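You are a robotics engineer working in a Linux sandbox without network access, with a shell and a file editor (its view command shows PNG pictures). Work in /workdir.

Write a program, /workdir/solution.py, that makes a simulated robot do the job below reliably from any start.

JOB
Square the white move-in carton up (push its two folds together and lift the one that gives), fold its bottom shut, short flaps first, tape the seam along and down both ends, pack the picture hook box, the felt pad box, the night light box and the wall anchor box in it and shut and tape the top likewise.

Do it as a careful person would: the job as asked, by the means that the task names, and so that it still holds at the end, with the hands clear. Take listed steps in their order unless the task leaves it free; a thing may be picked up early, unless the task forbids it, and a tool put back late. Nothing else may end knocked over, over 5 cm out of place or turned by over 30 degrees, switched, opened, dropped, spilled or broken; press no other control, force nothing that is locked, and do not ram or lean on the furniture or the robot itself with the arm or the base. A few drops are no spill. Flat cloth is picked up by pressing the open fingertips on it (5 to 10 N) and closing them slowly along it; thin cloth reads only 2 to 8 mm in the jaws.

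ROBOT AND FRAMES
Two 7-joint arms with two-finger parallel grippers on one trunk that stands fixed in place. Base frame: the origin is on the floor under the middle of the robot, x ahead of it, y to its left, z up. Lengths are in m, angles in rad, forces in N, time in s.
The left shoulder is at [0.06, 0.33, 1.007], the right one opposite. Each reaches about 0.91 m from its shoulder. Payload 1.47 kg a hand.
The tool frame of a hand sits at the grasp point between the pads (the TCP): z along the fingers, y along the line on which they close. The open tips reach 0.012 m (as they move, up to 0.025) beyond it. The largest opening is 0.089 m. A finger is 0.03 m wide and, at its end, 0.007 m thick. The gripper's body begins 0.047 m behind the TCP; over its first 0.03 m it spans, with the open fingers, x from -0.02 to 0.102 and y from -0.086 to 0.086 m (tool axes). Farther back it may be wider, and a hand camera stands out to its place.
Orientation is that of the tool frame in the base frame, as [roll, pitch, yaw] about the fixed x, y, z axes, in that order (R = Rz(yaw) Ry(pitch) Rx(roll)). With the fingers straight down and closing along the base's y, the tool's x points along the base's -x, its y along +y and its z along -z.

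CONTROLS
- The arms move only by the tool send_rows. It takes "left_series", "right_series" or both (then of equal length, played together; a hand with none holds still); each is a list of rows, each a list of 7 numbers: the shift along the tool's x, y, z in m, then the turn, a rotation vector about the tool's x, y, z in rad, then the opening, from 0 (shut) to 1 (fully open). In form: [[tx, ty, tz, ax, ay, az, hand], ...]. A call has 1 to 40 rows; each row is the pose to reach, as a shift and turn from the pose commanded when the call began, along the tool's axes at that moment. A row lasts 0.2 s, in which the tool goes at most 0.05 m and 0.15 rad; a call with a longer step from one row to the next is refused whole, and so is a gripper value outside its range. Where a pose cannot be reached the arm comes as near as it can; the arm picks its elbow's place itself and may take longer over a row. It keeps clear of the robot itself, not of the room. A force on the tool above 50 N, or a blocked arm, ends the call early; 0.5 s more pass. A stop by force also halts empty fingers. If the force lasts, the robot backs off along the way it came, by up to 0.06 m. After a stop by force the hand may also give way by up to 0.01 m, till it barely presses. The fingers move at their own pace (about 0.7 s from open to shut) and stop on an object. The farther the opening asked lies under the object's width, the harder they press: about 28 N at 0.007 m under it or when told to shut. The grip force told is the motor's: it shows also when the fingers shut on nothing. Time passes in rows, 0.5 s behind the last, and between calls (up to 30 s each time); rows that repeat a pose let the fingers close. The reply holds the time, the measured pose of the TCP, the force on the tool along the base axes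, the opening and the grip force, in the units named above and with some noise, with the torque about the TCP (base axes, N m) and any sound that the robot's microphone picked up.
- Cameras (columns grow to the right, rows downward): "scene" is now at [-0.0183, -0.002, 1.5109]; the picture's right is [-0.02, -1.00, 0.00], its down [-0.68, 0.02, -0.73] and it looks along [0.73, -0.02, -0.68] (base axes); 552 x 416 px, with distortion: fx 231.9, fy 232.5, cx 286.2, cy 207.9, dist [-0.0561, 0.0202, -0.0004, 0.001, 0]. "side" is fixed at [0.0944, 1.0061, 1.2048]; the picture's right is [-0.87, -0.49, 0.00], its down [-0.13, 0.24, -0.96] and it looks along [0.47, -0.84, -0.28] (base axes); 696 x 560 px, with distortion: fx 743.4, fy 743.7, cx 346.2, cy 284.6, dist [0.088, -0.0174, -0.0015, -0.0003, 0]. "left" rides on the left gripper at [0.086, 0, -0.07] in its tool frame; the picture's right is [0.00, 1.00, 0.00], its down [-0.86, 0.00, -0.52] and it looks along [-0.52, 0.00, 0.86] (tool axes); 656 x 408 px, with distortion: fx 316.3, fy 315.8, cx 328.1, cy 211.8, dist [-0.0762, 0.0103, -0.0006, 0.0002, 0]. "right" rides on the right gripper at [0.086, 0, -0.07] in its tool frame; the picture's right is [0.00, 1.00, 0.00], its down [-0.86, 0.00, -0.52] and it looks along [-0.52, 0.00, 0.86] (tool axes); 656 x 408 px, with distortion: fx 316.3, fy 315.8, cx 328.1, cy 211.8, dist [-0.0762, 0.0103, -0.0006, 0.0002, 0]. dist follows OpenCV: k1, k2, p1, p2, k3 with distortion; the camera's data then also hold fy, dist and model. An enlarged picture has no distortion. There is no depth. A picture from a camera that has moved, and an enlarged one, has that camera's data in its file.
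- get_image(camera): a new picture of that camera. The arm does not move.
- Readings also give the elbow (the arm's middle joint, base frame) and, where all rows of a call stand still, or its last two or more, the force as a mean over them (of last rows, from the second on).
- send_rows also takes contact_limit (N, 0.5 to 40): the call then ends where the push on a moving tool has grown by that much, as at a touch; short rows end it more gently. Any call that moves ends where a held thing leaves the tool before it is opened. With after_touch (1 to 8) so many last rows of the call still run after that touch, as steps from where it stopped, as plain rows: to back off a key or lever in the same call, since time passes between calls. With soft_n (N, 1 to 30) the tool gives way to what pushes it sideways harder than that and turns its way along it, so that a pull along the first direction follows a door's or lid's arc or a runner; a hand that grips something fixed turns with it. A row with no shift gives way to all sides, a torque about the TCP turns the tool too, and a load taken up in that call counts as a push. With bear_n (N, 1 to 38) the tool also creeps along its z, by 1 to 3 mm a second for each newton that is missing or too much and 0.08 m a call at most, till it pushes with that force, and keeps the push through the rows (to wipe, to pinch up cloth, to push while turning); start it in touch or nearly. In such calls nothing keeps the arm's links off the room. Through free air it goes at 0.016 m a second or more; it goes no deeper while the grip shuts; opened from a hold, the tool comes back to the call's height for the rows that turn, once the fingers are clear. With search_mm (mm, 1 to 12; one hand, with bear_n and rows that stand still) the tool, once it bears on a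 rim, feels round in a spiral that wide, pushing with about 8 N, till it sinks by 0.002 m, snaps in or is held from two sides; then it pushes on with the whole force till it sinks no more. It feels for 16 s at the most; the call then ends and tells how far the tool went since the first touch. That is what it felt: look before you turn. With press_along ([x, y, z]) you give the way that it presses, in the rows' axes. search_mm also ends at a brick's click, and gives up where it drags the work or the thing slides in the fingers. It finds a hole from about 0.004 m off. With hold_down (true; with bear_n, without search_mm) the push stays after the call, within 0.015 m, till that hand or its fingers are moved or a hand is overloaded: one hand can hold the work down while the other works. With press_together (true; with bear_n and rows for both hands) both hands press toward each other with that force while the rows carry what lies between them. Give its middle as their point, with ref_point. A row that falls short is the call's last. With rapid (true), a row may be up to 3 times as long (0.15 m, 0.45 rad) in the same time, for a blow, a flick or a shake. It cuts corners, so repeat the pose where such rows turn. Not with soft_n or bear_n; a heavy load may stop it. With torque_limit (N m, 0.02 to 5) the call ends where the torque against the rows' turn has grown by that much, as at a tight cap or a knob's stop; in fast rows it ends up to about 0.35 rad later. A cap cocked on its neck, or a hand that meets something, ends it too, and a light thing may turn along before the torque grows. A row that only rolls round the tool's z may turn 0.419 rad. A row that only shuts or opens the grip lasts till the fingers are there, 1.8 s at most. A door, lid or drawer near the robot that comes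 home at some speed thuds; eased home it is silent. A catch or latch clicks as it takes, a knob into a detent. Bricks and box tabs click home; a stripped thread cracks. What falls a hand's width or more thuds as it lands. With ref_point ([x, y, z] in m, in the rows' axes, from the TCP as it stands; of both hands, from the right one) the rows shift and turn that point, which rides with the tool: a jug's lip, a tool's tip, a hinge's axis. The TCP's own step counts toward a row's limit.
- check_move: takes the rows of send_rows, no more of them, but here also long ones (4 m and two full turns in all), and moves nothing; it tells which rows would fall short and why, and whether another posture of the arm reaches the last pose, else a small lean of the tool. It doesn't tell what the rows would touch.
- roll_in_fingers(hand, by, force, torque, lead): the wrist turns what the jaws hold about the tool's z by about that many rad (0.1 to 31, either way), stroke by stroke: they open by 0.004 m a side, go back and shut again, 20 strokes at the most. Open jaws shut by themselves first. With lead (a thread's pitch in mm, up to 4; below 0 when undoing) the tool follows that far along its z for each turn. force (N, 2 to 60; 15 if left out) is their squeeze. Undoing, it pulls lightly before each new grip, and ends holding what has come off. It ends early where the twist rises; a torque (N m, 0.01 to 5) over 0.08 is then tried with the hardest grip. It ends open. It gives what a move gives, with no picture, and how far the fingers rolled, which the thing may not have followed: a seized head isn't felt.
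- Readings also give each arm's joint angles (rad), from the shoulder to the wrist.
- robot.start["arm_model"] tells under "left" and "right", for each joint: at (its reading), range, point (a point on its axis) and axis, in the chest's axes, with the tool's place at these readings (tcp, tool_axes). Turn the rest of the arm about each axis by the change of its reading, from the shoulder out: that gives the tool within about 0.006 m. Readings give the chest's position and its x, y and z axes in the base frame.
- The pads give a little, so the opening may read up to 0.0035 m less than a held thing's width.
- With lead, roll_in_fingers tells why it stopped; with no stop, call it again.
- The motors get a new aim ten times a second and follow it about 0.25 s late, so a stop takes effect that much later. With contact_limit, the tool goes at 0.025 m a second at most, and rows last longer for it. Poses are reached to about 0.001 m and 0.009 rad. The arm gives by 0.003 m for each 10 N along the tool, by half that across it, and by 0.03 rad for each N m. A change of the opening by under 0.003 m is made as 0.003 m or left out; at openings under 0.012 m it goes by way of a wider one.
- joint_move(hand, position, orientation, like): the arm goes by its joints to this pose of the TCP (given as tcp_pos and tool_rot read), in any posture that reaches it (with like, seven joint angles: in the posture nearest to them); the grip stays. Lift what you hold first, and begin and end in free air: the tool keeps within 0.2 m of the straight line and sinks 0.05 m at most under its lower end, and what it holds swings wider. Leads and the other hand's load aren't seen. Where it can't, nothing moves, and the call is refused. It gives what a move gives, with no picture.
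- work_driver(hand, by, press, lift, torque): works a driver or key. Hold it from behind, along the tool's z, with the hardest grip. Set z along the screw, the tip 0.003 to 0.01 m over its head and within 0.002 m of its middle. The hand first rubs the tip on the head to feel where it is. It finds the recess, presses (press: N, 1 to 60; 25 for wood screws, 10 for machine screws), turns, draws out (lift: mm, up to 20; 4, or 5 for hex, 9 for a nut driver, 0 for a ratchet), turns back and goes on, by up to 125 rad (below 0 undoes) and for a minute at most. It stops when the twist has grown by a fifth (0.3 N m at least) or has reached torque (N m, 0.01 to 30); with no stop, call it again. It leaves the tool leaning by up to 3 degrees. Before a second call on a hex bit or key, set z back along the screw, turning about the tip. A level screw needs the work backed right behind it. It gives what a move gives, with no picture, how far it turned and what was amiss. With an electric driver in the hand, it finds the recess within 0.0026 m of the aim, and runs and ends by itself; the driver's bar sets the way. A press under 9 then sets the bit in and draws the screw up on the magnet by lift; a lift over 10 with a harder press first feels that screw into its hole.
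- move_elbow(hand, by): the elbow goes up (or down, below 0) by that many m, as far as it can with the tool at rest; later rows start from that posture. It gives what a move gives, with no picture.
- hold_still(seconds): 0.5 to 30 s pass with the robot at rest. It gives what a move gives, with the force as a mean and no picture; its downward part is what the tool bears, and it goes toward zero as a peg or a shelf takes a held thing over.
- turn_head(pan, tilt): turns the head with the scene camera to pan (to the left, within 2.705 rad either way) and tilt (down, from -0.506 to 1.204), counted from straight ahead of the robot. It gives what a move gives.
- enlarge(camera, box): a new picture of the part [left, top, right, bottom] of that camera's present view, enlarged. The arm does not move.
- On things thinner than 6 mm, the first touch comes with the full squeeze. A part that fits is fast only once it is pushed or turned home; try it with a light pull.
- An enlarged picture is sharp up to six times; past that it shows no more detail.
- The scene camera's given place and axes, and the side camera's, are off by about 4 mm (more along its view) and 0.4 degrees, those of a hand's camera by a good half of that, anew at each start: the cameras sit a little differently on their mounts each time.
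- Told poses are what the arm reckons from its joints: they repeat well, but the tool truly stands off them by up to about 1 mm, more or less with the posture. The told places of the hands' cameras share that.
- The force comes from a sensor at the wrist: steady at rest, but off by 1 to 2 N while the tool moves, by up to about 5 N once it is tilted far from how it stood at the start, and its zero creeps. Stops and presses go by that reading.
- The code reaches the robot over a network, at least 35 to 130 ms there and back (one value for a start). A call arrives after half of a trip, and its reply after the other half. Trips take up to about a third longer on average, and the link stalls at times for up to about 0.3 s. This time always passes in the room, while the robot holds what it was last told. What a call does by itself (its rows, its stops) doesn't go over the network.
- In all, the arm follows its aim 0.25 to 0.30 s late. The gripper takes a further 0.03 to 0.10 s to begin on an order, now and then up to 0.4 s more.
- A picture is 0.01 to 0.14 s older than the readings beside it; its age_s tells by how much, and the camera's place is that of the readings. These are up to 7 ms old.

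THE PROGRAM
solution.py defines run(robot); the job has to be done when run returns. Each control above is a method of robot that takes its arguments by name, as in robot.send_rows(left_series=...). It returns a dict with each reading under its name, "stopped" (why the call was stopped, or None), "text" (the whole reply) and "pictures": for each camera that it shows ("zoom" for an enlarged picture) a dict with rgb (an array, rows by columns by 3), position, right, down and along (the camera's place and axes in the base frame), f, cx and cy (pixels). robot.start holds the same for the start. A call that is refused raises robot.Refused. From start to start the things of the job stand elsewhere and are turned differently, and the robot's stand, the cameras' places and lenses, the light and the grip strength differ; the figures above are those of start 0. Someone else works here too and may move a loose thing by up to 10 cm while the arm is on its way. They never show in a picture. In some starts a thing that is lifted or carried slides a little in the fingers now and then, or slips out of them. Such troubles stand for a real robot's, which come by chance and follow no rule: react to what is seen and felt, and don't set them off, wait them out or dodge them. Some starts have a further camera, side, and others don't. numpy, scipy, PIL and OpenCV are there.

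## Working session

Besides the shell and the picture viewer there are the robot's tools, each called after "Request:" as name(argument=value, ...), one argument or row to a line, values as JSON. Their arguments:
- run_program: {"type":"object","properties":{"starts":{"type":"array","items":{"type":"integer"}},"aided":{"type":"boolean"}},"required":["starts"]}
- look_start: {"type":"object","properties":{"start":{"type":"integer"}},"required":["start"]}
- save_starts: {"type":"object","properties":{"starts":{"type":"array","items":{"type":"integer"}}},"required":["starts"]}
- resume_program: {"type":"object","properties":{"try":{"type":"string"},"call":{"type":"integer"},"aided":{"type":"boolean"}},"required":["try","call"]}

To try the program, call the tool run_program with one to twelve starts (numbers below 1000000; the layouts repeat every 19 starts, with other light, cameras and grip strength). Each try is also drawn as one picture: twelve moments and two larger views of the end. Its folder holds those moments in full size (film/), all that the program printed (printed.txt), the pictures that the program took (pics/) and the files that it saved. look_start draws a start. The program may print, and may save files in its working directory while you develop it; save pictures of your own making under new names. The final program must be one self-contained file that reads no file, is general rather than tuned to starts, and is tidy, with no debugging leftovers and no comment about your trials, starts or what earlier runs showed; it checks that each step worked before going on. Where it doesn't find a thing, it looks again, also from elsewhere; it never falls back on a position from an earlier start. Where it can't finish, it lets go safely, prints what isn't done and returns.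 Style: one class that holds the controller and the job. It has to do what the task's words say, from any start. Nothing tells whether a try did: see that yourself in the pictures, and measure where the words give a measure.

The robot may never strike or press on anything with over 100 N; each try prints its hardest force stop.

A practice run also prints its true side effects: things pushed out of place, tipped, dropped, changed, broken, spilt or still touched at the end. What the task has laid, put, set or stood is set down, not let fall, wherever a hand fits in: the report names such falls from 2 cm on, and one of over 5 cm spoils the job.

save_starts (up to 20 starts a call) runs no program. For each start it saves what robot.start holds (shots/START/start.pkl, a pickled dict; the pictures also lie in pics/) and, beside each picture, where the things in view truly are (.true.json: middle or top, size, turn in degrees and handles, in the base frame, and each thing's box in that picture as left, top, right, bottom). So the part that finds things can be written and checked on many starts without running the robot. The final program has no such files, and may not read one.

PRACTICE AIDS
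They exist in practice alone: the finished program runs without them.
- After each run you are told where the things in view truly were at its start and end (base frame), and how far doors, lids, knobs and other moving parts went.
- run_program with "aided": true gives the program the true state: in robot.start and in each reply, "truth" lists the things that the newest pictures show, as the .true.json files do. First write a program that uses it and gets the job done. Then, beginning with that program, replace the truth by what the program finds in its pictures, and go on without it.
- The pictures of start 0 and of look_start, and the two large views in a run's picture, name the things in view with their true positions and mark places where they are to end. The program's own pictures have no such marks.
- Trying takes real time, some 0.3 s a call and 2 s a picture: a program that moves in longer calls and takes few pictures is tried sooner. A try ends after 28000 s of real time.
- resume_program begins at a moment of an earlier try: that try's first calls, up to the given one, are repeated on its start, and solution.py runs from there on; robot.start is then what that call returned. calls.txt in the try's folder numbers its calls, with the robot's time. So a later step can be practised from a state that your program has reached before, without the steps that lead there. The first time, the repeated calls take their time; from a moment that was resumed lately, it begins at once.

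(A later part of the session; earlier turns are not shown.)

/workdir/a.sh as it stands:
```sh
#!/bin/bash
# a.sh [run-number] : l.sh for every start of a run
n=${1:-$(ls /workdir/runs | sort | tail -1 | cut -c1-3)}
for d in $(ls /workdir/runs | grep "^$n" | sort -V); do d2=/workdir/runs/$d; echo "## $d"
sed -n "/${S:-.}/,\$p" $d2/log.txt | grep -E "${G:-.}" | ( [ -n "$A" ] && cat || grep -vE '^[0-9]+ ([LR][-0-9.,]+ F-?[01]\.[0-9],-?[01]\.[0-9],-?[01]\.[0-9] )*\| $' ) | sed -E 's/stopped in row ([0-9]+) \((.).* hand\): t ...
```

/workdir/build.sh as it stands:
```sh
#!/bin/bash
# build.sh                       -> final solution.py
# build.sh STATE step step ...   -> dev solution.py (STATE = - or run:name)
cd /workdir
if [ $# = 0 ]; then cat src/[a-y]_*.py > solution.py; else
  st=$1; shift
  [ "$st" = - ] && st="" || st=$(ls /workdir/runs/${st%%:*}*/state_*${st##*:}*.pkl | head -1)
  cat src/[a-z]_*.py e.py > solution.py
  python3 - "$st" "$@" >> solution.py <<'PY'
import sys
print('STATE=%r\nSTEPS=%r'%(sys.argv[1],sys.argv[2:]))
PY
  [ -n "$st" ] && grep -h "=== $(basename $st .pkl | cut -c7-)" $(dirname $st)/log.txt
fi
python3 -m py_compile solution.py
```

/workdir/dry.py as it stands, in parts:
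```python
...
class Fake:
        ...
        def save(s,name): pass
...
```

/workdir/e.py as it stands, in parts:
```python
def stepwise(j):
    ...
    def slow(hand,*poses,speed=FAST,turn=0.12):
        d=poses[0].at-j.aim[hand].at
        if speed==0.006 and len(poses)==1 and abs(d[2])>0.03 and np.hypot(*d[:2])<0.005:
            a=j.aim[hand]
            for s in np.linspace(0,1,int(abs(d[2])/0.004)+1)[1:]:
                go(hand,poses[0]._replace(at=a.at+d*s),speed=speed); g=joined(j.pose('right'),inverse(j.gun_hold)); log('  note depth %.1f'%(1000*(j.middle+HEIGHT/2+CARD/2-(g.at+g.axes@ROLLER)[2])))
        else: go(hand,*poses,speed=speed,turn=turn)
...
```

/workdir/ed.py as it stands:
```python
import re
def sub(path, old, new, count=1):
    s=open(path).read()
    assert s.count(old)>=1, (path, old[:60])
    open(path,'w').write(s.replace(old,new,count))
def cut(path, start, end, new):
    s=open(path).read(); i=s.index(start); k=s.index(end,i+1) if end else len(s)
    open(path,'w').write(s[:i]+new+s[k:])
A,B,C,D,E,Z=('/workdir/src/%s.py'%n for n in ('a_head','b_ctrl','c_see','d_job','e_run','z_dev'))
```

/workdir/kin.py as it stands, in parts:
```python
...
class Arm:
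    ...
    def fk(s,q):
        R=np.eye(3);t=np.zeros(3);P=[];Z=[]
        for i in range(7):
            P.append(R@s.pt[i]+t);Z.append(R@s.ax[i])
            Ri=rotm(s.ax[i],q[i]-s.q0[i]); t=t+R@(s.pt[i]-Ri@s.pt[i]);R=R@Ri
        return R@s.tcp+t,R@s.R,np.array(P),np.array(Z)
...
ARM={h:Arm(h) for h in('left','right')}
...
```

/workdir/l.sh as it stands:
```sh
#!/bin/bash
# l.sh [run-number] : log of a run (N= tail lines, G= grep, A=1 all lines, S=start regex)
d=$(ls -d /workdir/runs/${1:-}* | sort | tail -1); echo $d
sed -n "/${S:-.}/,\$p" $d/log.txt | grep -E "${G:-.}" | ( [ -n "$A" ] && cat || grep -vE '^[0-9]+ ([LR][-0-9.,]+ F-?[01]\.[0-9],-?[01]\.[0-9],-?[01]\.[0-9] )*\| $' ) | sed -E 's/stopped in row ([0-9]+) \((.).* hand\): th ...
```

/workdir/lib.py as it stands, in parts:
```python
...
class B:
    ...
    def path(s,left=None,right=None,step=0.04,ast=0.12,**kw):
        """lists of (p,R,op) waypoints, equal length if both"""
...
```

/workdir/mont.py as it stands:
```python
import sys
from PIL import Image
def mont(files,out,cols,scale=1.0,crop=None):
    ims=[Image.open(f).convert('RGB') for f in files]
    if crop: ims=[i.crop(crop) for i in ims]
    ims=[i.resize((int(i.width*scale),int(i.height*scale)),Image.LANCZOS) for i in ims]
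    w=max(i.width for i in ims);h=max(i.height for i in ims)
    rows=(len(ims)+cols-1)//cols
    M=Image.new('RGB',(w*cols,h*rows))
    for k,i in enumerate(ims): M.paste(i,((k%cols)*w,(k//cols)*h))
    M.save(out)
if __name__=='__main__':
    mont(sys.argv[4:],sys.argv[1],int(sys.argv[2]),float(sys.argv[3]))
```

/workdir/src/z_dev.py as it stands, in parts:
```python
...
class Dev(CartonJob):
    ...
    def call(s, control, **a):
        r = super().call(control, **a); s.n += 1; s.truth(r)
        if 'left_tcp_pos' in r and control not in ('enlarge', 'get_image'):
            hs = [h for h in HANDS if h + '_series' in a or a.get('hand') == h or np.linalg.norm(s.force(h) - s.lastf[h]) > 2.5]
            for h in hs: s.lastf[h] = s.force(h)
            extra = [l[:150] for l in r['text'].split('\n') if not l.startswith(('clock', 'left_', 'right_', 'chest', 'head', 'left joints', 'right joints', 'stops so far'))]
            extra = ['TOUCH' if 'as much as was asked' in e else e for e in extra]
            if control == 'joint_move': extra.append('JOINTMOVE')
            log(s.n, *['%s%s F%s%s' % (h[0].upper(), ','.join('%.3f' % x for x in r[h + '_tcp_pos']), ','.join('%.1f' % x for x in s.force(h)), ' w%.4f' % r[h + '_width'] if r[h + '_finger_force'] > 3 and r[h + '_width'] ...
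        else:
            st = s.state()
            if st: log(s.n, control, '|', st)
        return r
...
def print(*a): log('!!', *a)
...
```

```bash
cd /workdir; G='note|!!|thud|LEFT|left the tool|where' W=260 ./a.sh 075 | sed -E 's/  note //' | grep -v sight | tr '\n' ' ' | sed 's/## /\n## /g' | cut -c1-1900; for s in 11 4 0 5; do ls runs/075_start$s/pics/*zoom.png | tail -1; ls runs/075_start$s/pics/*right.png | tail -1; done > /tmp/f; python3 mont.py v/a.png 4 0.62 $(cat /tmp/f)
```

```text
## 075_start0 grip 28.2 slip [-0.3 -0.9] grip 27.6 slip [-0.2 -0.4] grip 28.0 slip [-0.1  1.7] grip 27.7 slip [1.5 2. ] grip 28.0 slip [-0.6 -1. ] grip 27.6 slip [0.9 0.1] grip 27.7 slip [2. 1.] 115 R0.614,-0.481,1.095 F0.4,3.7,1.2 heard: thud, thud | C=0.700,-0.216,0.742/-93/0 kbf=-1 fbf=1 rbf=1 gun=0.674,-0.597,0.767/-169/176 gun {'name': 'red tape gun', 'centre': [0.674, -0.597, 0.767], 'size': [0.307, 0.125, 0.058], 'yaw': -169.0, 'tilt': 176, 'foot_top_z': [0.727, 0.808], 'handles': [[0.769, -0.596, 0.761]]} 
## 075_start4 grip 28.0 slip [-1.3 -0. ] grip 28.3 slip [-0.8 -0.6] grip 28.0 slip [-0.4  1.7] grip 28.4 slip [0.7 5.5] grip 27.5 slip [-0.8 -0.5] grip 28.2 slip [-0.4 -0.1] grip 28.2 slip [1.  0.7] 114 R0.600,-0.481,1.095 F0.5,-0.6,-0.6 heard: thud | C=0.652,-0.223,0.742/-128/0 ktf=1 ftf=1 ltf=-1 gun=0.708,-0.540,0.789/175/90 gun {'name': 'red tape gun', 'centre': [0.708, -0.54, 0.789], 'size': [0.307, 0.125, 0.058], 'yaw': 175.0, 'tilt': 90, 'foot_top_z': [0.676, 0.903], 'handles': [[0.801, -0.549, 0.772]]} 
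## 075_start5 grip 20.3 slip [2.3 3.6] grip 20.7 slip [-0.6  2.9] grip 21.2 48 R0.613,-0.480,1.095 F0.6,-2.2,-0.1 heard: thud LEFT-TOOL r | inhand=294,-244,24/114 !! the tape gun has slipped out of the right hand   where lifts:1773 go:541 move:523 send:515 gun {'name': 'red tape gun', 'centre': [0.857, -0.585, 0.767], 'size': [0.307, 0.125, 0.058], 'yaw': -163.0, 'tilt': 176, 'foot_top_z': [0.728, 0.807], 'handles': [[0.951, -0.574, 0.761]]} 
## 075_start11 grip 27.6 slip [-1.2 -0.8] grip 28.0 slip [-2.1 -0.2] grip 27.8 slip [-1.3 -1.2] grip 28.4 slip [-1.  -0.9] grip 28.0 slip [-1.3 -0.7] grip 28.0 slip [-1.4 -1. ] grip 28.0 slip [-1.8 -0.7] 115 R0.575,-0.481,1.094 F-0.5,1.0,-0.7 heard: thud | C=0.578,-0.251,0.746/-83/2 kbf=-1 ktf=-1 fbf=1 lbf=-1 rbf=1 gun=0.638,-0.518,0.795/-179/93 gun {'name': 'red tape gun', 'centre': [0.653, -0.643, 0.767], 'size': [0.307, 0.125, 0.058], 'yaw': -151.0, 'tilt': 176, 'foot_top_z': [0.727, 0.808], 'handles': [[0.743, -0.613, 0.761]]} 
```

View /workdir/v/a.png

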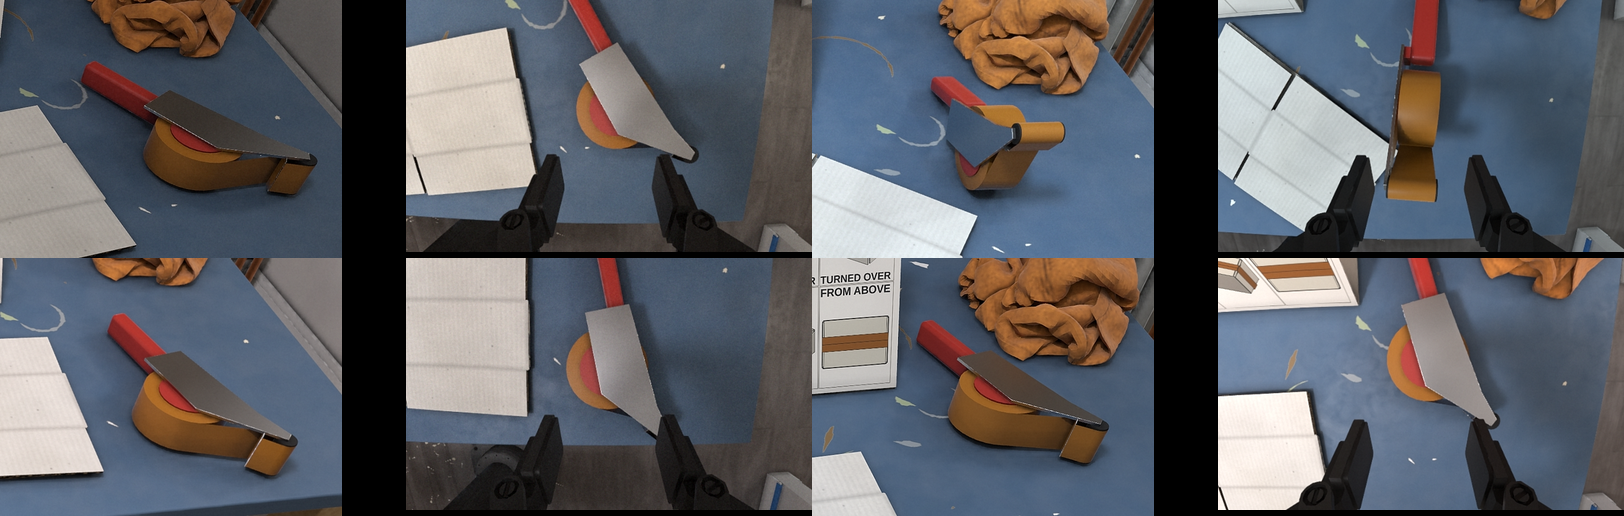

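```bash
cd /workdir
./build.sh 072_start11:s13 'stepwise(j)' '13:!'
```

```text
=== s13 call 350 t=761 carton (0.5080,-0.2805,-1.8) L-0.7,-0.1,-0.1,1.8,-0.0,1.4,-0.8 R-0.7,-0.1,-0.1,1.8,-0.0,1.4,-0.8
```

Request:
resume_program(
  try="072_start11",
  call=350,
  aided=true,
)

```text
start 11: the program ran to its end; ended at 854 s after 49 calls; force stops 0; side effects: mk carton left top is still touched; mk carton back top is still touched; mk carton right top is still touched; picture: runs/076_start11/film.png
truly, at the start (base frame, m): white move-in carton middle [0.59, -0.28, 0.742], turned -90.0 degrees; picture hook box middle [0.538, 0.032, 0.766], turned -79.0 degrees; white move-in carton inside top [0.545, -0.28, 0.818], turned -90.0 degrees; felt pad box middle [0.559, -0.082, 0.763], turned -79.0 degrees; night light box middle [0.636, 0.05, 0.768], turned -79.0 degrees; wall anchor box middle [0.657, -0.064, 0.765], turned -79.0 degrees; white move-in carton front bottom flap middle [0.501, -0.28, 0.742], turned to 0.0 degrees (shut 90.0, open 0.0); white move-in carton left bottom flap middle [0.505, -0.245, 0.748], turned to 0.0 degrees (shut 90.0, open 0.0); white move-in carton back bottom flap middle [0.501, -0.43, 0.751], turned to 0.0 degrees (shut 90.0, open 0.0); white move-in carton left wall middle [0.59, -0.245, 0.748], turned to 2.0 degrees (shut 90.0, open 0.0); white move-in carton right bottom flap middle [0.505, -0.465, 0.744], turned to -0.0 degrees (shut 90.0, open 0.0); spares board middle [0.598, -0.016, 0.744], turned -79.0 degrees; white move-in carton back wall middle [0.59, -0.43, 0.751], turned to 178.0 degrees (shut 90.0, open 0.0); white move-in carton left top flap middle [0.675, -0.245, 0.748], turned to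 0.0 degrees (shut 90.0, open 0.0); white move-in carton front top flap middle [0.679, -0.28, 0.742], turned to 0.0 degrees (shut 90.0, open 0.0); white move-in carton back top flap middle [0.679, -0.43, 0.751], turned to 0.0 degrees (shut 90.0, open 0.0)
truly, at the end (base frame, m): white move-in carton middle [0.508, -0.358, 0.792], turned 175.0 degrees; night light box middle [0.565, -0.308, 0.8], turned -95.0 degrees; wall anchor box middle [0.494, -0.301, 0.79], turned -95.0 degrees; white move-in carton back top flap middle [0.512, -0.24, 0.859], turned to 65.5 degrees (shut 90.0, open 0.0); white move-in carton front top flap middle [0.505, -0.393, 0.859], turned to -64.7 degrees (shut 90.0, open 0.0); white move-in carton left top flap middle [0.586, -0.29, 0.829], turned to 104.7 degrees (shut 90.0, open 0.0); white move-in carton right top flap middle [0.437, -0.274, 0.827], turned to 108.2 degrees (shut 90.0, open 0.0); white move-in carton back wall middle [0.515, -0.205, 0.792], turned to 92.5 degrees (shut 90.0, open 0.0); white move-in carton left wall middle [0.623, -0.291, 0.792], turned to 87.5 degrees (shut 90.0, open 0.0); white move-in carton back bottom flap middle [0.512, -0.243, 0.742], turned to 90.0 degrees (shut 90.0, open 0.0); white move-in carton right bottom flap middle [0.439, -0.274, 0.745], turned to 89.7 degrees (shut 90.0, open 0.0); white move-in carton right wall middle [0.4, -0.272, 0.792], turned to 87.5 degrees (shut 90.0, open 0.0); spares board middle [0.597, -0.016, 0.744], turned -79.0 degrees; red tape gun middle [0.6, -0.619, 0.769], turned 14.0 degrees; carton leaflet middle [0.925, -0.258, 0.873], turned -99.0 degrees
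truly, parts that move: white move-in carton front bottom flap turns from 90 (shut) to 0 (open) degrees: 0 at the start, 0 to 0 on the way, 0 at the end; white move-in carton left bottom flap turns from 90 (shut) to 0 (open) degrees: 0 at the start, 0 to 89.9 on the way, 89.7 at the end; white move-in carton back bottom flap turns from 90 (shut) to 0 (open) degrees: 0 at the start, 0 to 90.2 on the way, 90 at the end; white move-in carton left wall turns from 90 (shut) to 0 (open) degrees: 2 at the start, 2 to 87.5 on the way, 87.5 at the end; white move-in carton right bottom flap turns from 90 (shut) to 0 (open) degrees: -0 at the start, -0 to 89.9 on the way, 89.7 at the end; white move-in carton back wall turns from 90 (shut) to 0 (open) degrees: 178 at the start, 92.5 to 178 on the way, 92.5 at the end; white move-in carton left top flap turns from 90 (shut) to 0 (open) degrees: 0 at the start, 0 to 104.7 on the way, 104.7 at the end; white move-in carton front top flap turns from 90 (shut) to 0 (open) degrees: 0 at the start, -64.7 to 0 on the way, -64.7 at the end
```

```bash
cd /workdir; N=12 W=330 ./l.sh 076; tail -3 runs/076_start11/log.txt | cut -c200-700
```

```text
/workdir/runs/076_start11
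389 L0.503,-0.220,0.911 F0.3,-4.0,-1.9 | C=0.508,-0.358,0.792/175/90 ktf=38 ligh=0.565,-0.308,0.800/-94/0 hook=0.560,-0.306,0.764/-93/0
390 L0.502,-0.226,0.906 F-1.3,-1.2,-5.4 left hand out of reach, approached as far as the arm can: row 2 (row 2: the arm is stretched; short by 0.006 m and 0.0 rad) | ktf=45 ligh=0.565,-0.308,0.800/-95/0
391 L0.501,-0.228,0.900 F-1.4,-0.5,-5.4 left hand out of reach, approached as far as the arm can: row 2 (row 2: the arm is stretched; short by 0.006 m and 0.0 rad) | ktf=51
392 L0.500,-0.230,0.896 F-2.2,-0.2,-6.0 left hand out of reach, approached as far as the arm can: row 2 (row 2: the arm is stretched; short by 0.006 m and 0.0 rad) | ktf=54
393 L0.500,-0.232,0.892 F-2.9,-0.2,-5.5 left hand out of reach, approached as far as the arm can: row 1 (row 1: the arm is stretched; short by 0.004 m and 0.0 rad) | ktf=58 ligh=0.565,-0.308,0.800/-94/0
394 L0.499,-0.232,0.889 F-0.9,-1.1,-4.3 left hand out of reach, approached as far as the arm can: row 1 (row 1: the arm is stretched; short by 0.004 m and 0.0 rad) | ktf=61
395 L0.499,-0.232,0.888 F-1.8,-0.7,-5.4 left hand out of reach, approached as far as the arm can: row 1 (row 1: the arm is stretched; short by 0.004 m and 0.0 rad) | ktf=62 ligh=0.565,-0.308,0.800/-95/0
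396 L0.499,-0.233,0.887 F-1.9,-0.2,-5.3 left hand out of reach, approached as far as the arm can: row 1 (row 1: the arm is stretched; short by 0.007 m and 0.0 rad) | ktf=63
397 L0.499,-0.233,0.886 F-1.8,0.3,-5.4 left hand out of reach, approached as far as the arm can: row 1 (row 1: the arm is stretched; short by 0.004 m and 0.0 rad) | ktf=64
398 L0.498,-0.233,0.884 F-2.8,0.6,-4.7 left hand out of reach, approached as far as the arm can: row 1 (row 1: the arm is stretched; short by 0.004 m and 0.0 rad) | ktf=66
File "solution.py", line 1276, in fold_long_flaps File "solution.py", line 1260, in fold_long_flap File "solution.py", line 1762, in slow File "solution.py", line 541, in go File "solution.py", line 533, in move <run_path>.OutOfReach: left hand out of reach, approached as far as the arm can: row 1 (row 1: the arm is stretched; s
=== fail call 398 t=853 carton (0.5090,-0.2810,-2.2) L0.7,1.3,1.4,0.6,1.6,-1.1,-0.4 R-0.3,0.1,0.3,2.3,0.3,0.7,1.4

533, in move <run_path>.OutOfReach: left hand out of reach, approached as far as the arm can: row 1 (row 1: the arm is stretched; short by 0.004 m and 0.0 rad)
```

```bash
cd /workdir; python3 - <<'EOF'
from ed import *
sub(Z,"            if control == 'joint_move': extra.append('JOINTMOVE')\n","""            if control == 'joint_move': extra.append('JOINTMOVE')
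            for h in hs:
                q = r[h + '_joint angles']
                if abs(q[4]) > 1.9 or q[5] < 0.45 or os.environ.get('Q') or getattr(s, 'showq', 0): extra.append('Q' + h[0].upper() + ','.join('%.1f' % x for x in q))
""")
EOF
cat dry.py | head -70; ./build.sh 072_start11:s13 'stepwise(j)' 'setattr(j,"showq",1)' '13:!'
```

```text
# dry run of the dev solution.py on a kinematic fake robot: python3 dry.py [starts]
import os,sys,pickle,json,glob,inspect,tempfile
os.chdir(tempfile.mkdtemp()); G={}
exec(compile(open('/workdir/solution.py').read(),'solution.py','exec'),G); globals().update({k:v for k,v in G.items() if k!='print'})
def truth(n):
    T={}
    for f in glob.glob('/workdir/shots/%d/pics/*.true.json'%n):
        d=json.load(open(f)); d=d if isinstance(d,list) else d.get('things',d)
        for t in d: T[t['name']]=t
    return T
class Fake:
    class Refused(Exception): pass
    def __init__(s,n):
        s.start=pickle.load(open('/workdir/shots/%d/start.pkl'%n,'rb')); s.r=dict(s.start); s.worst={}; s.calls=0
    def rep(s,**k): s.calls+=1; return dict(s.r,text='heard rip snap',stopped=None,**k)
    def send_rows(s,**a):
        for h in HANDS:
            rows=a.get(h+'_series')
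            if not rows: continue
            assert len(rows)<=40
            at=np.array(s.r[h+'_tcp_pos']); R=Rotation.from_euler('xyz',s.r[h+'_tool_rot']); last=np.zeros(6)
            for r in rows:
                assert np.linalg.norm(r[:3]-last[:3])<=.0501; last=np.array(r[:6])
                p=Pose(at+R.apply(r[:3]),(R*Rotation.from_rotvec(r[3:6])).as_matrix()); sp=float(spare_reach(h,p))
                if sp<0:
                    key=next(f.function for f in inspect.stack()[1:] if f.function not in('call','send','move','go','nudge','travel','play','roll','hover','touch'))+'.'+h[0]; s.worst[key]=min(s.worst.get(key,(1,)),(round(sp,3),round(float(p.at[2]),2)))
            s.r[h+'_tcp_pos']=p.at; s.r[h+'_tool_rot']=Rotation.from_matrix(p.axes).as_euler('xyz'); s.r[h+'_finger_force']=20
            s.r[h+'_width']=r[6]*OPEN+.005 if r[6]>0.01 else 0.023
            tw=swing_twist(p.axes)[1]; tw=LEAST_TWIST[h]+(tw-LEAST_TWIST[h])%360
            s.r[h+'_joint angles']=[0]*6+[SIDES[h]*math.radians(tw-bearing(p.at-SHOULDERS[h]))]
        return s.rep()
    def hold_still(s,**a): return s.rep()
    turn_head=hold_still
    def get_image(s,camera,**a): return s.rep(pictures={camera:s.start['pictures'][camera]})
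    enlarge=get_image
def play(n):
    T=truth(n); rob=Fake(n); G['fit_edges']=lambda p,e,g,*a:(g,0.9)
    def tp(name): t=T[name]; return Place(*t['centre'][:2],t['yaw'])
    class J(G['Dev']):
        def force(s,h): return np.array([0.,9,-5])
        def press(s,*a,**k): return True
        def touch(s,h,by,newtons=2.0): s.nudge(h,by*(1 if newtons==4 else .5)); return newtons!=4
        def find_flat(s): return FL
        def find_gun(s): return GU
        def find_box(s,box): return s.aside.get(box) or tp(box.name)
        def put_aside(s,h):
            b=s.held[h]; super().put_aside(h); s.aside[b]=s.lastspot; rob.worst['aside '+b.name[:4]+h[0]]=tuple(np.round(s.lastspot,2).tolist())
        def best_spot(s,*a):
            r=s.lastspot=super().best_spot(*a)
            if os.environ.get('V'): print('   ',np.round(r,2),'room %.3f foot %.3f'%(s.room(placed(r,a[2])[None])[0],placed(r,a[3])[:,0].min()-s.table_edge),np.round([1000*spare_reach(h,p) for h,p in a[4](r)]).astype(int))
            return r
        def find_tube(s): s.k=getattr(s,'k',0)+1; return 2 if s.k==1 else 86
        def find_carton(s,m,*f,**k): s.flaps=f[0]; return s.carton
        def check_tape(s): pass
        def find_slip(s): return np.zeros(2)
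        def stays_put(s): return True
        def find_shape(s,sh): pass
        def lies_inside(s,*a): return True
        def save(s,name): pass
        def map_table(s,flat=None):
            taken=np.zeros(MAP_SHAPE,np.uint8)
            def put(pl,l,w): a,c=local(pl,MAP); taken[(abs(a)<l/2)&(abs(c)<w/2)]=1
            put(Place(*np.mean([T[b.name]['centre'][:2] for b in BOXES],0),T[BOXES[0].name]['yaw']),.2,.23); put(Place(*point(GU,-.035)[:2],GU.yaw),.31,.09)
            if flat: super().map_table(flat)
            put(Place(PLAC[n]+.2,-.2,0),.4,.45)
            if not flat: put(s.carton,.26,.3)
            s.clearance=MAP_CELL*(cv2.distanceTransform(1-taken,cv2.DIST_L2,5)-cv2.distanceTransform(taken,cv2.DIST_L2,5))
    FL,GU=LAY[n]; J.aside={}; j=J(rob)
    for _,steps in j.stages():
        for st in steps:
=== s13 call 350 t=761 carton (0.5080,-0.2805,-1.8) L-0.7,-0.1,-0.1,1.8,-0.0,1.4,-0.8 R-0.7,-0.1,-0.1,1.8,-0.0,1.4,-0.8
```

Request:
resume_program(
  try="072_start11",
  call=350,
  aided=true,
)

```text
start 11: the program ran to its end; ended at 987 s after 143 calls; force stops 0; side effects: mk carton back top is still touched; mk gun is still touched; picture: runs/077_start11/film.png
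truly, at the start (base frame, m): white move-in carton middle [0.59, -0.28, 0.742], turned -90.0 degrees; picture hook box middle [0.538, 0.032, 0.766], turned -79.0 degrees; white move-in carton inside top [0.545, -0.28, 0.818], turned -90.0 degrees; felt pad box middle [0.559, -0.082, 0.763], turned -79.0 degrees; night light box middle [0.636, 0.05, 0.768], turned -79.0 degrees; wall anchor box middle [0.657, -0.064, 0.765], turned -79.0 degrees; white move-in carton front bottom flap middle [0.501, -0.28, 0.742], turned to 0.0 degrees (shut 90.0, open 0.0); white move-in carton left bottom flap middle [0.505, -0.245, 0.748], turned to 0.0 degrees (shut 90.0, open 0.0); white move-in carton back bottom flap middle [0.501, -0.43, 0.751], turned to 0.0 degrees (shut 90.0, open 0.0); white move-in carton left wall middle [0.59, -0.245, 0.748], turned to 2.0 degrees (shut 90.0, open 0.0); white move-in carton right bottom flap middle [0.505, -0.465, 0.744], turned to -0.0 degrees (shut 90.0, open 0.0); spares board middle [0.598, -0.016, 0.744], turned -79.0 degrees; white move-in carton back wall middle [0.59, -0.43, 0.751], turned to 178.0 degrees (shut 90.0, open 0.0); white move-in carton left top flap middle [0.675, -0.245, 0.748], turned to 0.0 degrees (shut 90.0, open 0.0); white move-in carton front top flap middle [0.679, -0.28, 0.742], turned to 0.0 degrees (shut 90.0, open 0.0); white move-in carton back top flap middle [0.679, -0.43, 0.751], turned to 0.0 degrees (shut 90.0, open 0.0)
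truly, at the end (base frame, m): white move-in carton middle [0.51, -0.359, 0.792], turned 175.0 degrees; white move-in carton back top flap middle [0.513, -0.243, 0.843], turned to 90.3 degrees (shut 90.0, open 0.0); red tape gun middle [0.327, -0.274, 0.964], turned -2.0 degrees; white move-in carton back wall middle [0.517, -0.205, 0.792], turned to 92.4 degrees (shut 90.0, open 0.0); white move-in carton right top flap middle [0.44, -0.274, 0.839], turned to 90.0 degrees (shut 90.0, open 0.0); white move-in carton front top flap middle [0.513, -0.321, 0.843], turned to 90.3 degrees (shut 90.0, open 0.0); white move-in carton left top flap middle [0.586, -0.29, 0.839], turned to 90.0 degrees (shut 90.0, open 0.0); white move-in carton back bottom flap middle [0.513, -0.243, 0.742], turned to 90.0 degrees (shut 90.0, open 0.0); white move-in carton right wall middle [0.402, -0.273, 0.792], turned to 87.6 degrees (shut 90.0, open 0.0); white move-in carton left wall middle [0.625, -0.292, 0.792], turned to 87.6 degrees (shut 90.0, open 0.0); spares board middle [0.597, -0.016, 0.744], turned -79.0 degrees; carton leaflet middle [0.925, -0.258, 0.873], turned -99.0 degrees
truly, parts that move: white move-in carton front bottom flap turns from 90 (shut) to 0 (open) degrees: 0 at the start, 0 to 90 on the way, 90 at the end; white move-in carton left bottom flap turns from 90 (shut) to 0 (open) degrees: 0 at the start, 0 to 89.9 on the way, 89.7 at the end; white move-in carton back bottom flap turns from 90 (shut) to 0 (open) degrees: 0 at the start, 0 to 90.2 on the way, 90 at the end; white move-in carton left wall turns from 90 (shut) to 0 (open) degrees: 2 at the start, 2 to 87.6 on the way, 87.6 at the end; white move-in carton right bottom flap turns from 90 (shut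) to 0 (open) degrees: -0 at the start, -0 to 89.9 on the way, 89.7 at the end; white move-in carton back wall turns from 90 (shut) to 0 (open) degrees: 178 at the start, 92.4 to 178 on the way, 92.4 at the end; white move-in carton left top flap turns from 90 (shut) to 0 (open) degrees: 0 at the start, 0 to 104.8 on the way, 90 at the end; white move-in carton front top flap turns from 90 (shut) to 0 (open) degrees: 0 at the start, -64.7 to 90.3 on the way, 90.3 at the end
```

```bash
cd /workdir; L=runs/077_start11/log.txt; grep -E "^3[5-9][0-9] L" $L | sed -E 's/ F[-0-9.,]+//g; s/\|.*//' | awk 'NR<4||NR%2==0' | cut -c1-140; sed -n '/^42[0-9] /,$p' $L | grep -v "  fit" | sed -E 's/\|.*//; s/ w0\.[0-9]+//g; s/ QL[-0-9.,]+//; s/  note depth/d/' | tr '\n' '~' | sed -E 's/~d/ d/g' | tr '~' '\n' | awk '/ d /{sub(/ QR[-0-9.,]+/,""); sub(/R0[-0-9.,]+ /,"")}1' | cut -c1-220 | tail -75
```

```text
352 L0.358,0.034,1.018 R0.510,-0.410,1.014 QL0.1,-0.4,0.7,2.3,0.1,1.0,-1.6 QR-0.4,-0.0,0.2,2.0,0.2,1.3,0.9 
353 L0.350,-0.186,0.976 R0.558,-0.326,0.988 QL0.4,0.5,0.9,1.7,-0.7,1.2,-1.6 QR-0.3,0.1,0.3,1.9,0.2,1.2,1.5 
354 L0.349,-0.185,0.973 QL0.4,0.5,0.9,1.7,-0.7,1.2,-1.6 
357 L0.373,0.420,1.055 R0.427,-0.556,1.057 QL-0.5,-0.6,0.1,2.3,0.1,1.3,-1.2 QR-0.5,-0.1,-0.0,1.9,0.0,1.4,-0.2 
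360 L0.357,0.033,1.016 R0.510,-0.409,1.016 QL0.0,-0.4,0.7,2.3,0.2,1.0,-1.7 QR-0.4,-0.1,0.2,2.0,0.2,1.3,0.9 
368 L0.357,-0.247,0.917 QL0.6,0.7,0.8,1.4,-0.9,1.2,-1.6 
370 L0.431,-0.252,0.865 QL0.7,0.8,0.6,1.5,-1.3,1.1,-1.3 
372 L0.432,-0.252,0.858 QL0.7,0.8,0.6,1.5,-1.3,1.1,-1.3 
374 L0.433,-0.252,0.855 QL0.7,0.8,0.6,1.5,-1.3,1.0,-1.3 
386 L0.386,-0.156,1.006 QL0.3,0.1,0.7,2.1,-0.2,0.5,0.3 
388 L0.506,-0.128,0.981 QL0.4,0.2,0.5,2.0,1.1,0.1,1.1 
390 L0.503,-0.180,0.925 QL1.2,0.4,-0.4,1.9,0.4,0.3,2.0 
392 L0.501,-0.219,0.912 QL1.2,0.6,-0.4,1.7,0.4,0.3,2.0 
394 L0.501,-0.245,0.873 QL1.2,0.7,-0.3,1.6,0.5,0.3,2.0 
396 L0.502,-0.246,0.870 QL1.2,0.7,-0.3,1.6,0.5,0.2,2.0 
420 R0.541,-0.532,0.970 F0.3,1.0,3.2 QR-1.0,0.6,0.2,1.6,0.9,1.7,-0.0 
421 R0.576,-0.476,1.093 F0.4,1.3,3.1 QR-0.9,0.8,0.3,1.2,1.1,2.1,1.1 
  note slip [-1.7 -0.2]
423 R0.680,-0.293,1.075 F0.4,1.4,3.3 QR-0.6,0.8,0.4,1.3,1.2,1.7,1.1 
  note slip [-1.2 -0.2]
425 R0.680,-0.293,0.969 F0.0,1.2,2.9 QR-0.6,0.9,0.3,1.3,1.2,1.7,1.0 
  note slip [-1.1 -0.3]
427 R0.676,-0.293,0.970 F0.2,1.4,3.0 QR-0.6,0.9,0.3,1.3,1.2,1.7,1.0 
428 R0.671,-0.293,0.969 F-0.7,0.0,-0.1 QR-0.6,0.9,0.3,1.3,1.2,1.7,0.9 
429 R0.668,-0.293,0.970 F-2.9,0.5,-0.1 QR-0.6,0.9,0.3,1.4,1.2,1.7,0.9 
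430 R0.667,-0.293,0.970 F-3.7,0.1,0.0 QR-0.6,0.9,0.3,1.4,1.2,1.7,0.9 
431 R0.665,-0.293,0.970 F-5.2,-0.2,0.0 heard: rip QR-0.6,0.9,0.3,1.4,1.2,1.7,0.9 
432 R0.663,-0.293,0.971 F-6.4,-0.1,-0.7 QR-0.6,0.9,0.3,1.4,1.2,1.7,0.9 
433 F-5.7,0.7,0.6  d 62.4
434 F-6.0,-0.3,0.4  d 58.9
435 F-6.0,0.1,0.9 heard: snap, rip  d 54.5
436 F-5.8,0.5,0.1  d 50.1
437 F-6.1,-0.2,0.4  d 45.8
438 F-5.7,0.1,0.9 heard: rip  d 42.6
439 F-5.7,0.4,0.4  d 38.5
440 F-6.3,0.5,0.3  d 34.5
441 F-6.2,0.1,0.5  d 29.8
442 F-6.2,0.2,0.4  d 25.5
443 F-6.0,0.4,0.4 heard: rip  d 21.2
444 F-6.1,0.4,0.5  d 18.0
445 F-5.5,0.2,0.3  d 13.3
446 F-6.5,0.3,1.1  d 8.9
447 F-5.4,0.2,-1.7  d 3.8
448 F-3.4,0.6,-3.2 heard: rip  d -0.7
449 R0.647,-0.292,1.053 F0.1,0.4,0.2 QR-0.6,0.7,0.3,1.5,1.2,1.7,1.0 
450 R0.648,-0.292,1.051 F-0.4,0.0,0.2 QR-0.6,0.7,0.3,1.5,1.2,1.7,1.0 
451 R0.648,-0.292,1.050 F0.2,-0.1,-0.3 QR-0.6,0.7,0.3,1.5,1.2,1.7,1.0 
452 R0.648,-0.292,1.048 F-0.1,0.1,0.3 QR-0.6,0.7,0.3,1.5,1.2,1.7,1.0 
453 R0.647,-0.292,1.045 F-0.5,0.1,-0.2 QR-0.6,0.7,0.3,1.5,1.2,1.7,1.0 
454 R0.649,-0.292,1.044 F-0.6,0.0,-2.5 QR-0.6,0.7,0.3,1.5,1.2,1.7,1.0 
455 R0.648,-0.292,1.044 F-0.9,0.2,-5.5 QR-0.6,0.7,0.3,1.5,1.2,1.7,1.0 
456 R0.647,-0.292,1.044 F-0.7,-0.5,-4.4 QR-0.6,0.7,0.3,1.5,1.2,1.7,1.0 
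457 R0.647,-0.292,1.044 F-0.9,0.2,-6.7 QR-0.6,0.7,0.3,1.5,1.2,1.7,1.0 
458 R0.622,-0.290,1.044 F-1.1,-0.3,-7.3 heard: rip QR-0.6,0.6,0.3,1.6,1.2,1.7,1.0 
459 R0.621,-0.291,1.044 F-0.5,-0.3,-5.1 QR-0.6,0.6,0.3,1.6,1.2,1.7,1.0 
460 R0.621,-0.291,1.044 F-0.2,0.1,-1.3 QR-0.6,0.6,0.3,1.6,1.2,1.7,1.0 
461 R0.622,-0.291,1.044 F-0.6,0.4,-4.3 QR-0.6,0.6,0.3,1.6,1.2,1.7,1.0 
462 R0.622,-0.291,1.044 F-1.1,0.6,-8.0 QR-0.6,0.6,0.3,1.6,1.2,1.7,1.0 
463 R0.572,-0.289,1.044 F-1.0,-0.2,-8.6 heard: rip QR-0.7,0.5,0.3,1.8,1.2,1.8,0.9 
464 L0.449,-0.278,0.886 F0.3,-0.5,-0.1 
465 L0.491,-0.208,0.899 F0.7,0.5,1.3 
466 L0.491,-0.208,0.869 F0.5,-0.2,0.3 
467 L0.491,-0.209,0.867 F1.9,-1.8,-4.7 
468 L0.492,-0.209,0.866 F4.4,-4.8,-11.1 
469 L0.492,-0.209,0.866 F4.5,-5.0,-14.4 
  note slip [-0.9 -0.3]
471 L0.492,-0.209,0.866 F5.7,-7.2,-15.9 R0.345,-0.281,0.994 F-1.4,0.2,-7.5 heard: rip, rip, rip, rip QR-0.9,0.0,0.2,2.5,1.0,1.9,-0.3 
472 R0.280,-0.279,0.967 F-3.5,-0.3,-7.8 heard: rip, rip QR-0.9,-0.1,0.1,2.7,0.9,1.9,-0.8 
473 R0.280,-0.279,0.968 F-4.5,0.0,-0.1 the right upper arm leant on something, up to 5 N QR-0.9,-0.1,0.1,2.7,0.9,1.9,-0.7 
474 L0.492,-0.209,0.866 F4.7,-5.0,-14.6 R0.280,-0.279,0.967 F-2.6,0.2,-8.9 the right upper arm leant on something, up to 4 N QR-0.9,-0.1,0.1,2.7,0.9,1.9,-0.8 
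475 R0.279,-0.279,0.969 F-3.4,0.0,0.0 the right upper arm leant on something, up to 5 N QR-0.9,-0.1,0.1,2.7,0.9,1.9,-0.7 
476 R0.280,-0.279,0.968 F-2.5,0.3,-8.6 the right upper arm leant on something, up to 5 N QR-0.9,-0.1,0.1,2.7,0.9,1.9,-0.8 
477 R0.280,-0.279,0.970 F-2.1,0.2,-0.5 the right upper arm leant on something, up to 5 N QR-0.9,-0.1,0.1,2.7,0.9,1.9,-0.7 
478 R0.280,-0.279,0.968 F-1.4,0.2,-6.8 QR-0.9,-0.1,0.1,2.7,0.9,1.9,-0.7 
479 R0.279,-0.279,0.970 F-1.4,0.0,-0.8 QR-0.9,-0.1,0.1,2.7,0.9,1.9,-0.7 
480 R0.279,-0.280,0.968 F-1.8,-0.2,-7.2 the right upper arm leant on something, up to 4 N QR-0.9,-0.1,0.1,2.7,0.9,1.9,-0.7 
481 R0.280,-0.279,0.970 F-1.9,0.2,-1.5 QR-0.9,-0.1,0.1,2.7,0.9,1.9,-0.7 
482 R0.280,-0.279,0.969 F-1.6,0.5,-6.8 QR-0.9,-0.1,0.1,2.7,0.9,1.9,-0.7 
483 R0.279,-0.279,0.970 F-2.5,0.1,-0.7 QR-0.9,-0.1,0.1,2.7,0.9,1.9,-0.7 
484 R0.280,-0.279,0.968 F-1.7,0.2,-6.6 QR-0.9,-0.1,0.1,2.7,0.9,1.9,-0.7 
485 R0.279,-0.279,0.970 F-1.8,0.0,-1.3 QR-0.9,-0.1,0.1,2.7,0.9,1.9,-0.7 
486 R0.280,-0.279,0.969 F-1.7,0.1,-6.7 QR-0.9,-0.1,0.1,2.7,0.9,1.9,-0.7 
487 R0.279,-0.279,0.969 F-2.1,0.4,-1.7 QR-0.9,-0.1,0.1,2.7,0.9,1.9,-0.7 
488 R0.279,-0.279,0.969 F-2.2,-1.1,-6.1 QR-0.9,-0.1,0.1,2.7,0.9,1.9,-0.7 
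489 R0.279,-0.279,0.969 F-2.3,0.6,-1.3 QR-0.9,-0.1,0.1,2.7,0.9,1.9,-0.7 
490 R0.279,-0.279,0.968 F-1.5,0.3,-6.7 QR-0.9,-0.1,0.1,2.7,0.9,1.9,-0.7 
491 R0.279,-0.279,0.969 F-1.8,0.1,-2.0 QR-0.9,-0.1,0.1,2.7,0.9,1.9,-0.7 
492 R0.279,-0.279,0.969 F-1.6,-0.5,-7.1 QR-0.9,-0.1,0.1,2.7,0.9,1.9,-0.7 
File "solution.py", line 1534, in lay_tape File "solution.py", line 1493, in bear <run_path>.Trouble: the gun's roller does not meet the carton
=== fail call 492 t=986 carton (0.5090,-0.2810,-2.2) L0.6,0.6,0.3,1.7,0.6,0.5,0.3 R-0.9,-0.1,0.1,2.7,0.9,1.9,-0.7
```

```bash
cd /workdir; grep -c "leant" runs/07[12]*/log.txt | tr '\n' ' '; echo; grep -H "leant" runs/07[12]*/log.txt | cut -c1-190 | head -8; grep -h "=== s06\|=== s13" runs/07[12]*/log.txt | cut -d' ' -f2,7 | tr '\n' ' '; cat kin.py; ls runs/077_start11/film | tail -3
```

```text
runs/071_start11/log.txt:0 runs/071_start15/log.txt:0 runs/071_start18/log.txt:0 runs/071_start4/log.txt:0 runs/072_start11/log.txt:0 runs/072_start13/log.txt:0 runs/072_start16/log.txt:0 runs/072_start4/log.txt:0 runs/072_start5/log.txt:0 runs/072_start6/log.txt:0 runs/072_start8/log.txt:0 runs/072_start9/log.txt:0 
s06 (0.5380,-0.2860,-11.4) s06 (0.6267,-0.1671,-18.1) s13 (0.6045,-0.1575,-11.2) s06 (0.6185,-0.1685,-14.0) s13 (0.6095,-0.1625,-10.0) s06 (0.5405,-0.2850,-11.0) s13 (0.5080,-0.2805,-1.8) s06 (0.5720,-0.1965,-7.9) s13 (0.5750,-0.1930,-7.2) s06 (0.6250,-0.1385,-20.1) s13 (0.6245,-0.1230,-14.9) s06 (0.5785,-0.1645,-6.7) s13 (0.5825,-0.1600,-7.7) s06 (0.6095,-0.1450,-14.2) s13 (0.6145,-0.1225,-13.8) s06 (0.5780,-0.1665,-6.9) s13 (0.5805,-0.1595,-6.0) s06 (0.6345,-0.1420,-19.4) s13 (0.6305,-0.1275,-12.6) s06 (0.5580,-0.2075,-7.9) s13 (0.5695,-0.2035,-6.2) import numpy as np, pickle
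from scipy.spatial.transform import Rotation as Rot
st=pickle.load(open('/workdir/shots/0/start.pkl','rb'))
def rotm(a,t):
    K=np.array([[0,-a[2],a[1]],[a[2],0,-a[0]],[-a[1],a[0],0]]); return np.eye(3)+np.sin(t)*K+(1-np.cos(t))*K@K
class Arm:
    def __init__(s,h):
        m=st['arm_model'][h]; c=np.array(st['chest position'])
        s.q0=np.array(m['at']);s.rng=np.array(m['range']);s.pt=np.array(m['point'])+c;s.ax=np.array(m['axis']);s.ax/=np.linalg.norm(s.ax,axis=1)[:,None]
        s.tcp=np.array(m['tcp'])+c;s.R=np.array(m['tool_axes']).T
    def fk(s,q):
        R=np.eye(3);t=np.zeros(3);P=[];Z=[]
        for i in range(7):
            P.append(R@s.pt[i]+t);Z.append(R@s.ax[i])
            Ri=rotm(s.ax[i],q[i]-s.q0[i]); t=t+R@(s.pt[i]-Ri@s.pt[i]);R=R@Ri
        return R@s.tcp+t,R@s.R,np.array(P),np.array(Z)
    def ik(s,p,R,q=None,it=80):
        q=s.q0.copy() if q is None else np.array(q,float)
        for _ in range(it):
            x,M,P,Z=s.fk(q); e=np.r_[p-x,0.3*Rot.from_matrix(R@M.T).as_rotvec()]
            if np.linalg.norm(e)<2e-4: break
            J=np.vstack([np.cross(Z,x-P).T,0.3*Z.T])
            dq=J.T@np.linalg.solve(J@J.T+1e-4*np.eye(6),e); dq*=min(1,0.3/max(1e-9,abs(dq).max()))
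            q=np.clip(q+dq,s.rng[:,0]+0.02,s.rng[:,1]-0.02)
        return q,np.linalg.norm(e)
ARM={h:Arm(h) for h in('left','right')}
if __name__=='__main__':
    np.set_printoptions(precision=3,suppress=True)
    for h in ARM:
        print(h,ARM[h].fk(np.zeros(7)))
    print(ARM['left'].fk([0.532, -0.351, -0.497, 2.108, -0.168, 1.347, -3.044])[0])
09_942s.png
10_987s.png
11_987s.png
```

```bash
cd /workdir; python3 -c "
from PIL import Image
Image.open('runs/077_start11/film.png').crop((0,600,1280,1000)).save('v/a.png')"; python3 - <<'EOF'
import sys; sys.path.insert(0,'/workdir')
from kin import *
np.set_printoptions(precision=3,suppress=True)
a=ARM['right']; print(a.rng.T)
x,M,P,Z=a.fk(np.array([-0.9,-0.1,0.1,2.7,0.9,1.9,-0.7])); print(x,M,P,sep='\n')
EOF
./build.sh - 0: ; V=1 python3 dry.py 11 2>&1 | cut -c1-220
```

```text
[[-3.054 -2.025 -3.054 -0.052 -3.054 -1.658 -3.054]
 [ 3.054  2.059  3.054  3.159  3.054  3.107  3.054]]
[ 0.292 -0.279  0.972]
[[ 0.892 -0.447  0.065]
 [-0.073 -0.001  0.997]
 [-0.445 -0.895 -0.033]]
[[ 0.06  -0.33   1.007]
 [ 0.06  -0.33   1.007]
 [ 0.042 -0.307  1.298]
 [ 0.078 -0.345  1.304]
 [ 0.246 -0.521  1.05 ]
 [ 0.246 -0.521  1.05 ]
 [ 0.282 -0.428  0.977]]
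solution.py:1676: UserWarning: Gimbal lock detected. Setting third angle to zero since it is not possible to uniquely determine all angles.
  r = super().call(control, **a); s.n += 1; s.truth(r)
    [  0.44  -0.36 -90.  ] room 0.000 foot -0.004 [168 247 198 178 185  75]
    [  0.44  -0.36 -90.  ] room 0.000 foot -0.004 [168 247 198 178 185  75]
    [  0.56  -0.28 -10.  ] room 0.022 foot 0.063 [ 55  38  76  29  42  46  96 144  70  27 126 132]
    [  0.56  -0.28 -85.  ] room 0.019 foot 0.082 [109  28 210]
    [  0.56  -0.28 -10.  ] room 0.022 foot 0.063 [ 55  38  76  29  42  46  96 144  70  27 126 132]
    [ 0.51 -0.28  2.  ] room 0.018 foot 0.020 [133  42 121  42 112 125 112  45  34  30  11]
11 334 sw=(0.56,-0.28,-10.0) tu=(0.51,-0.28,2.0)
```

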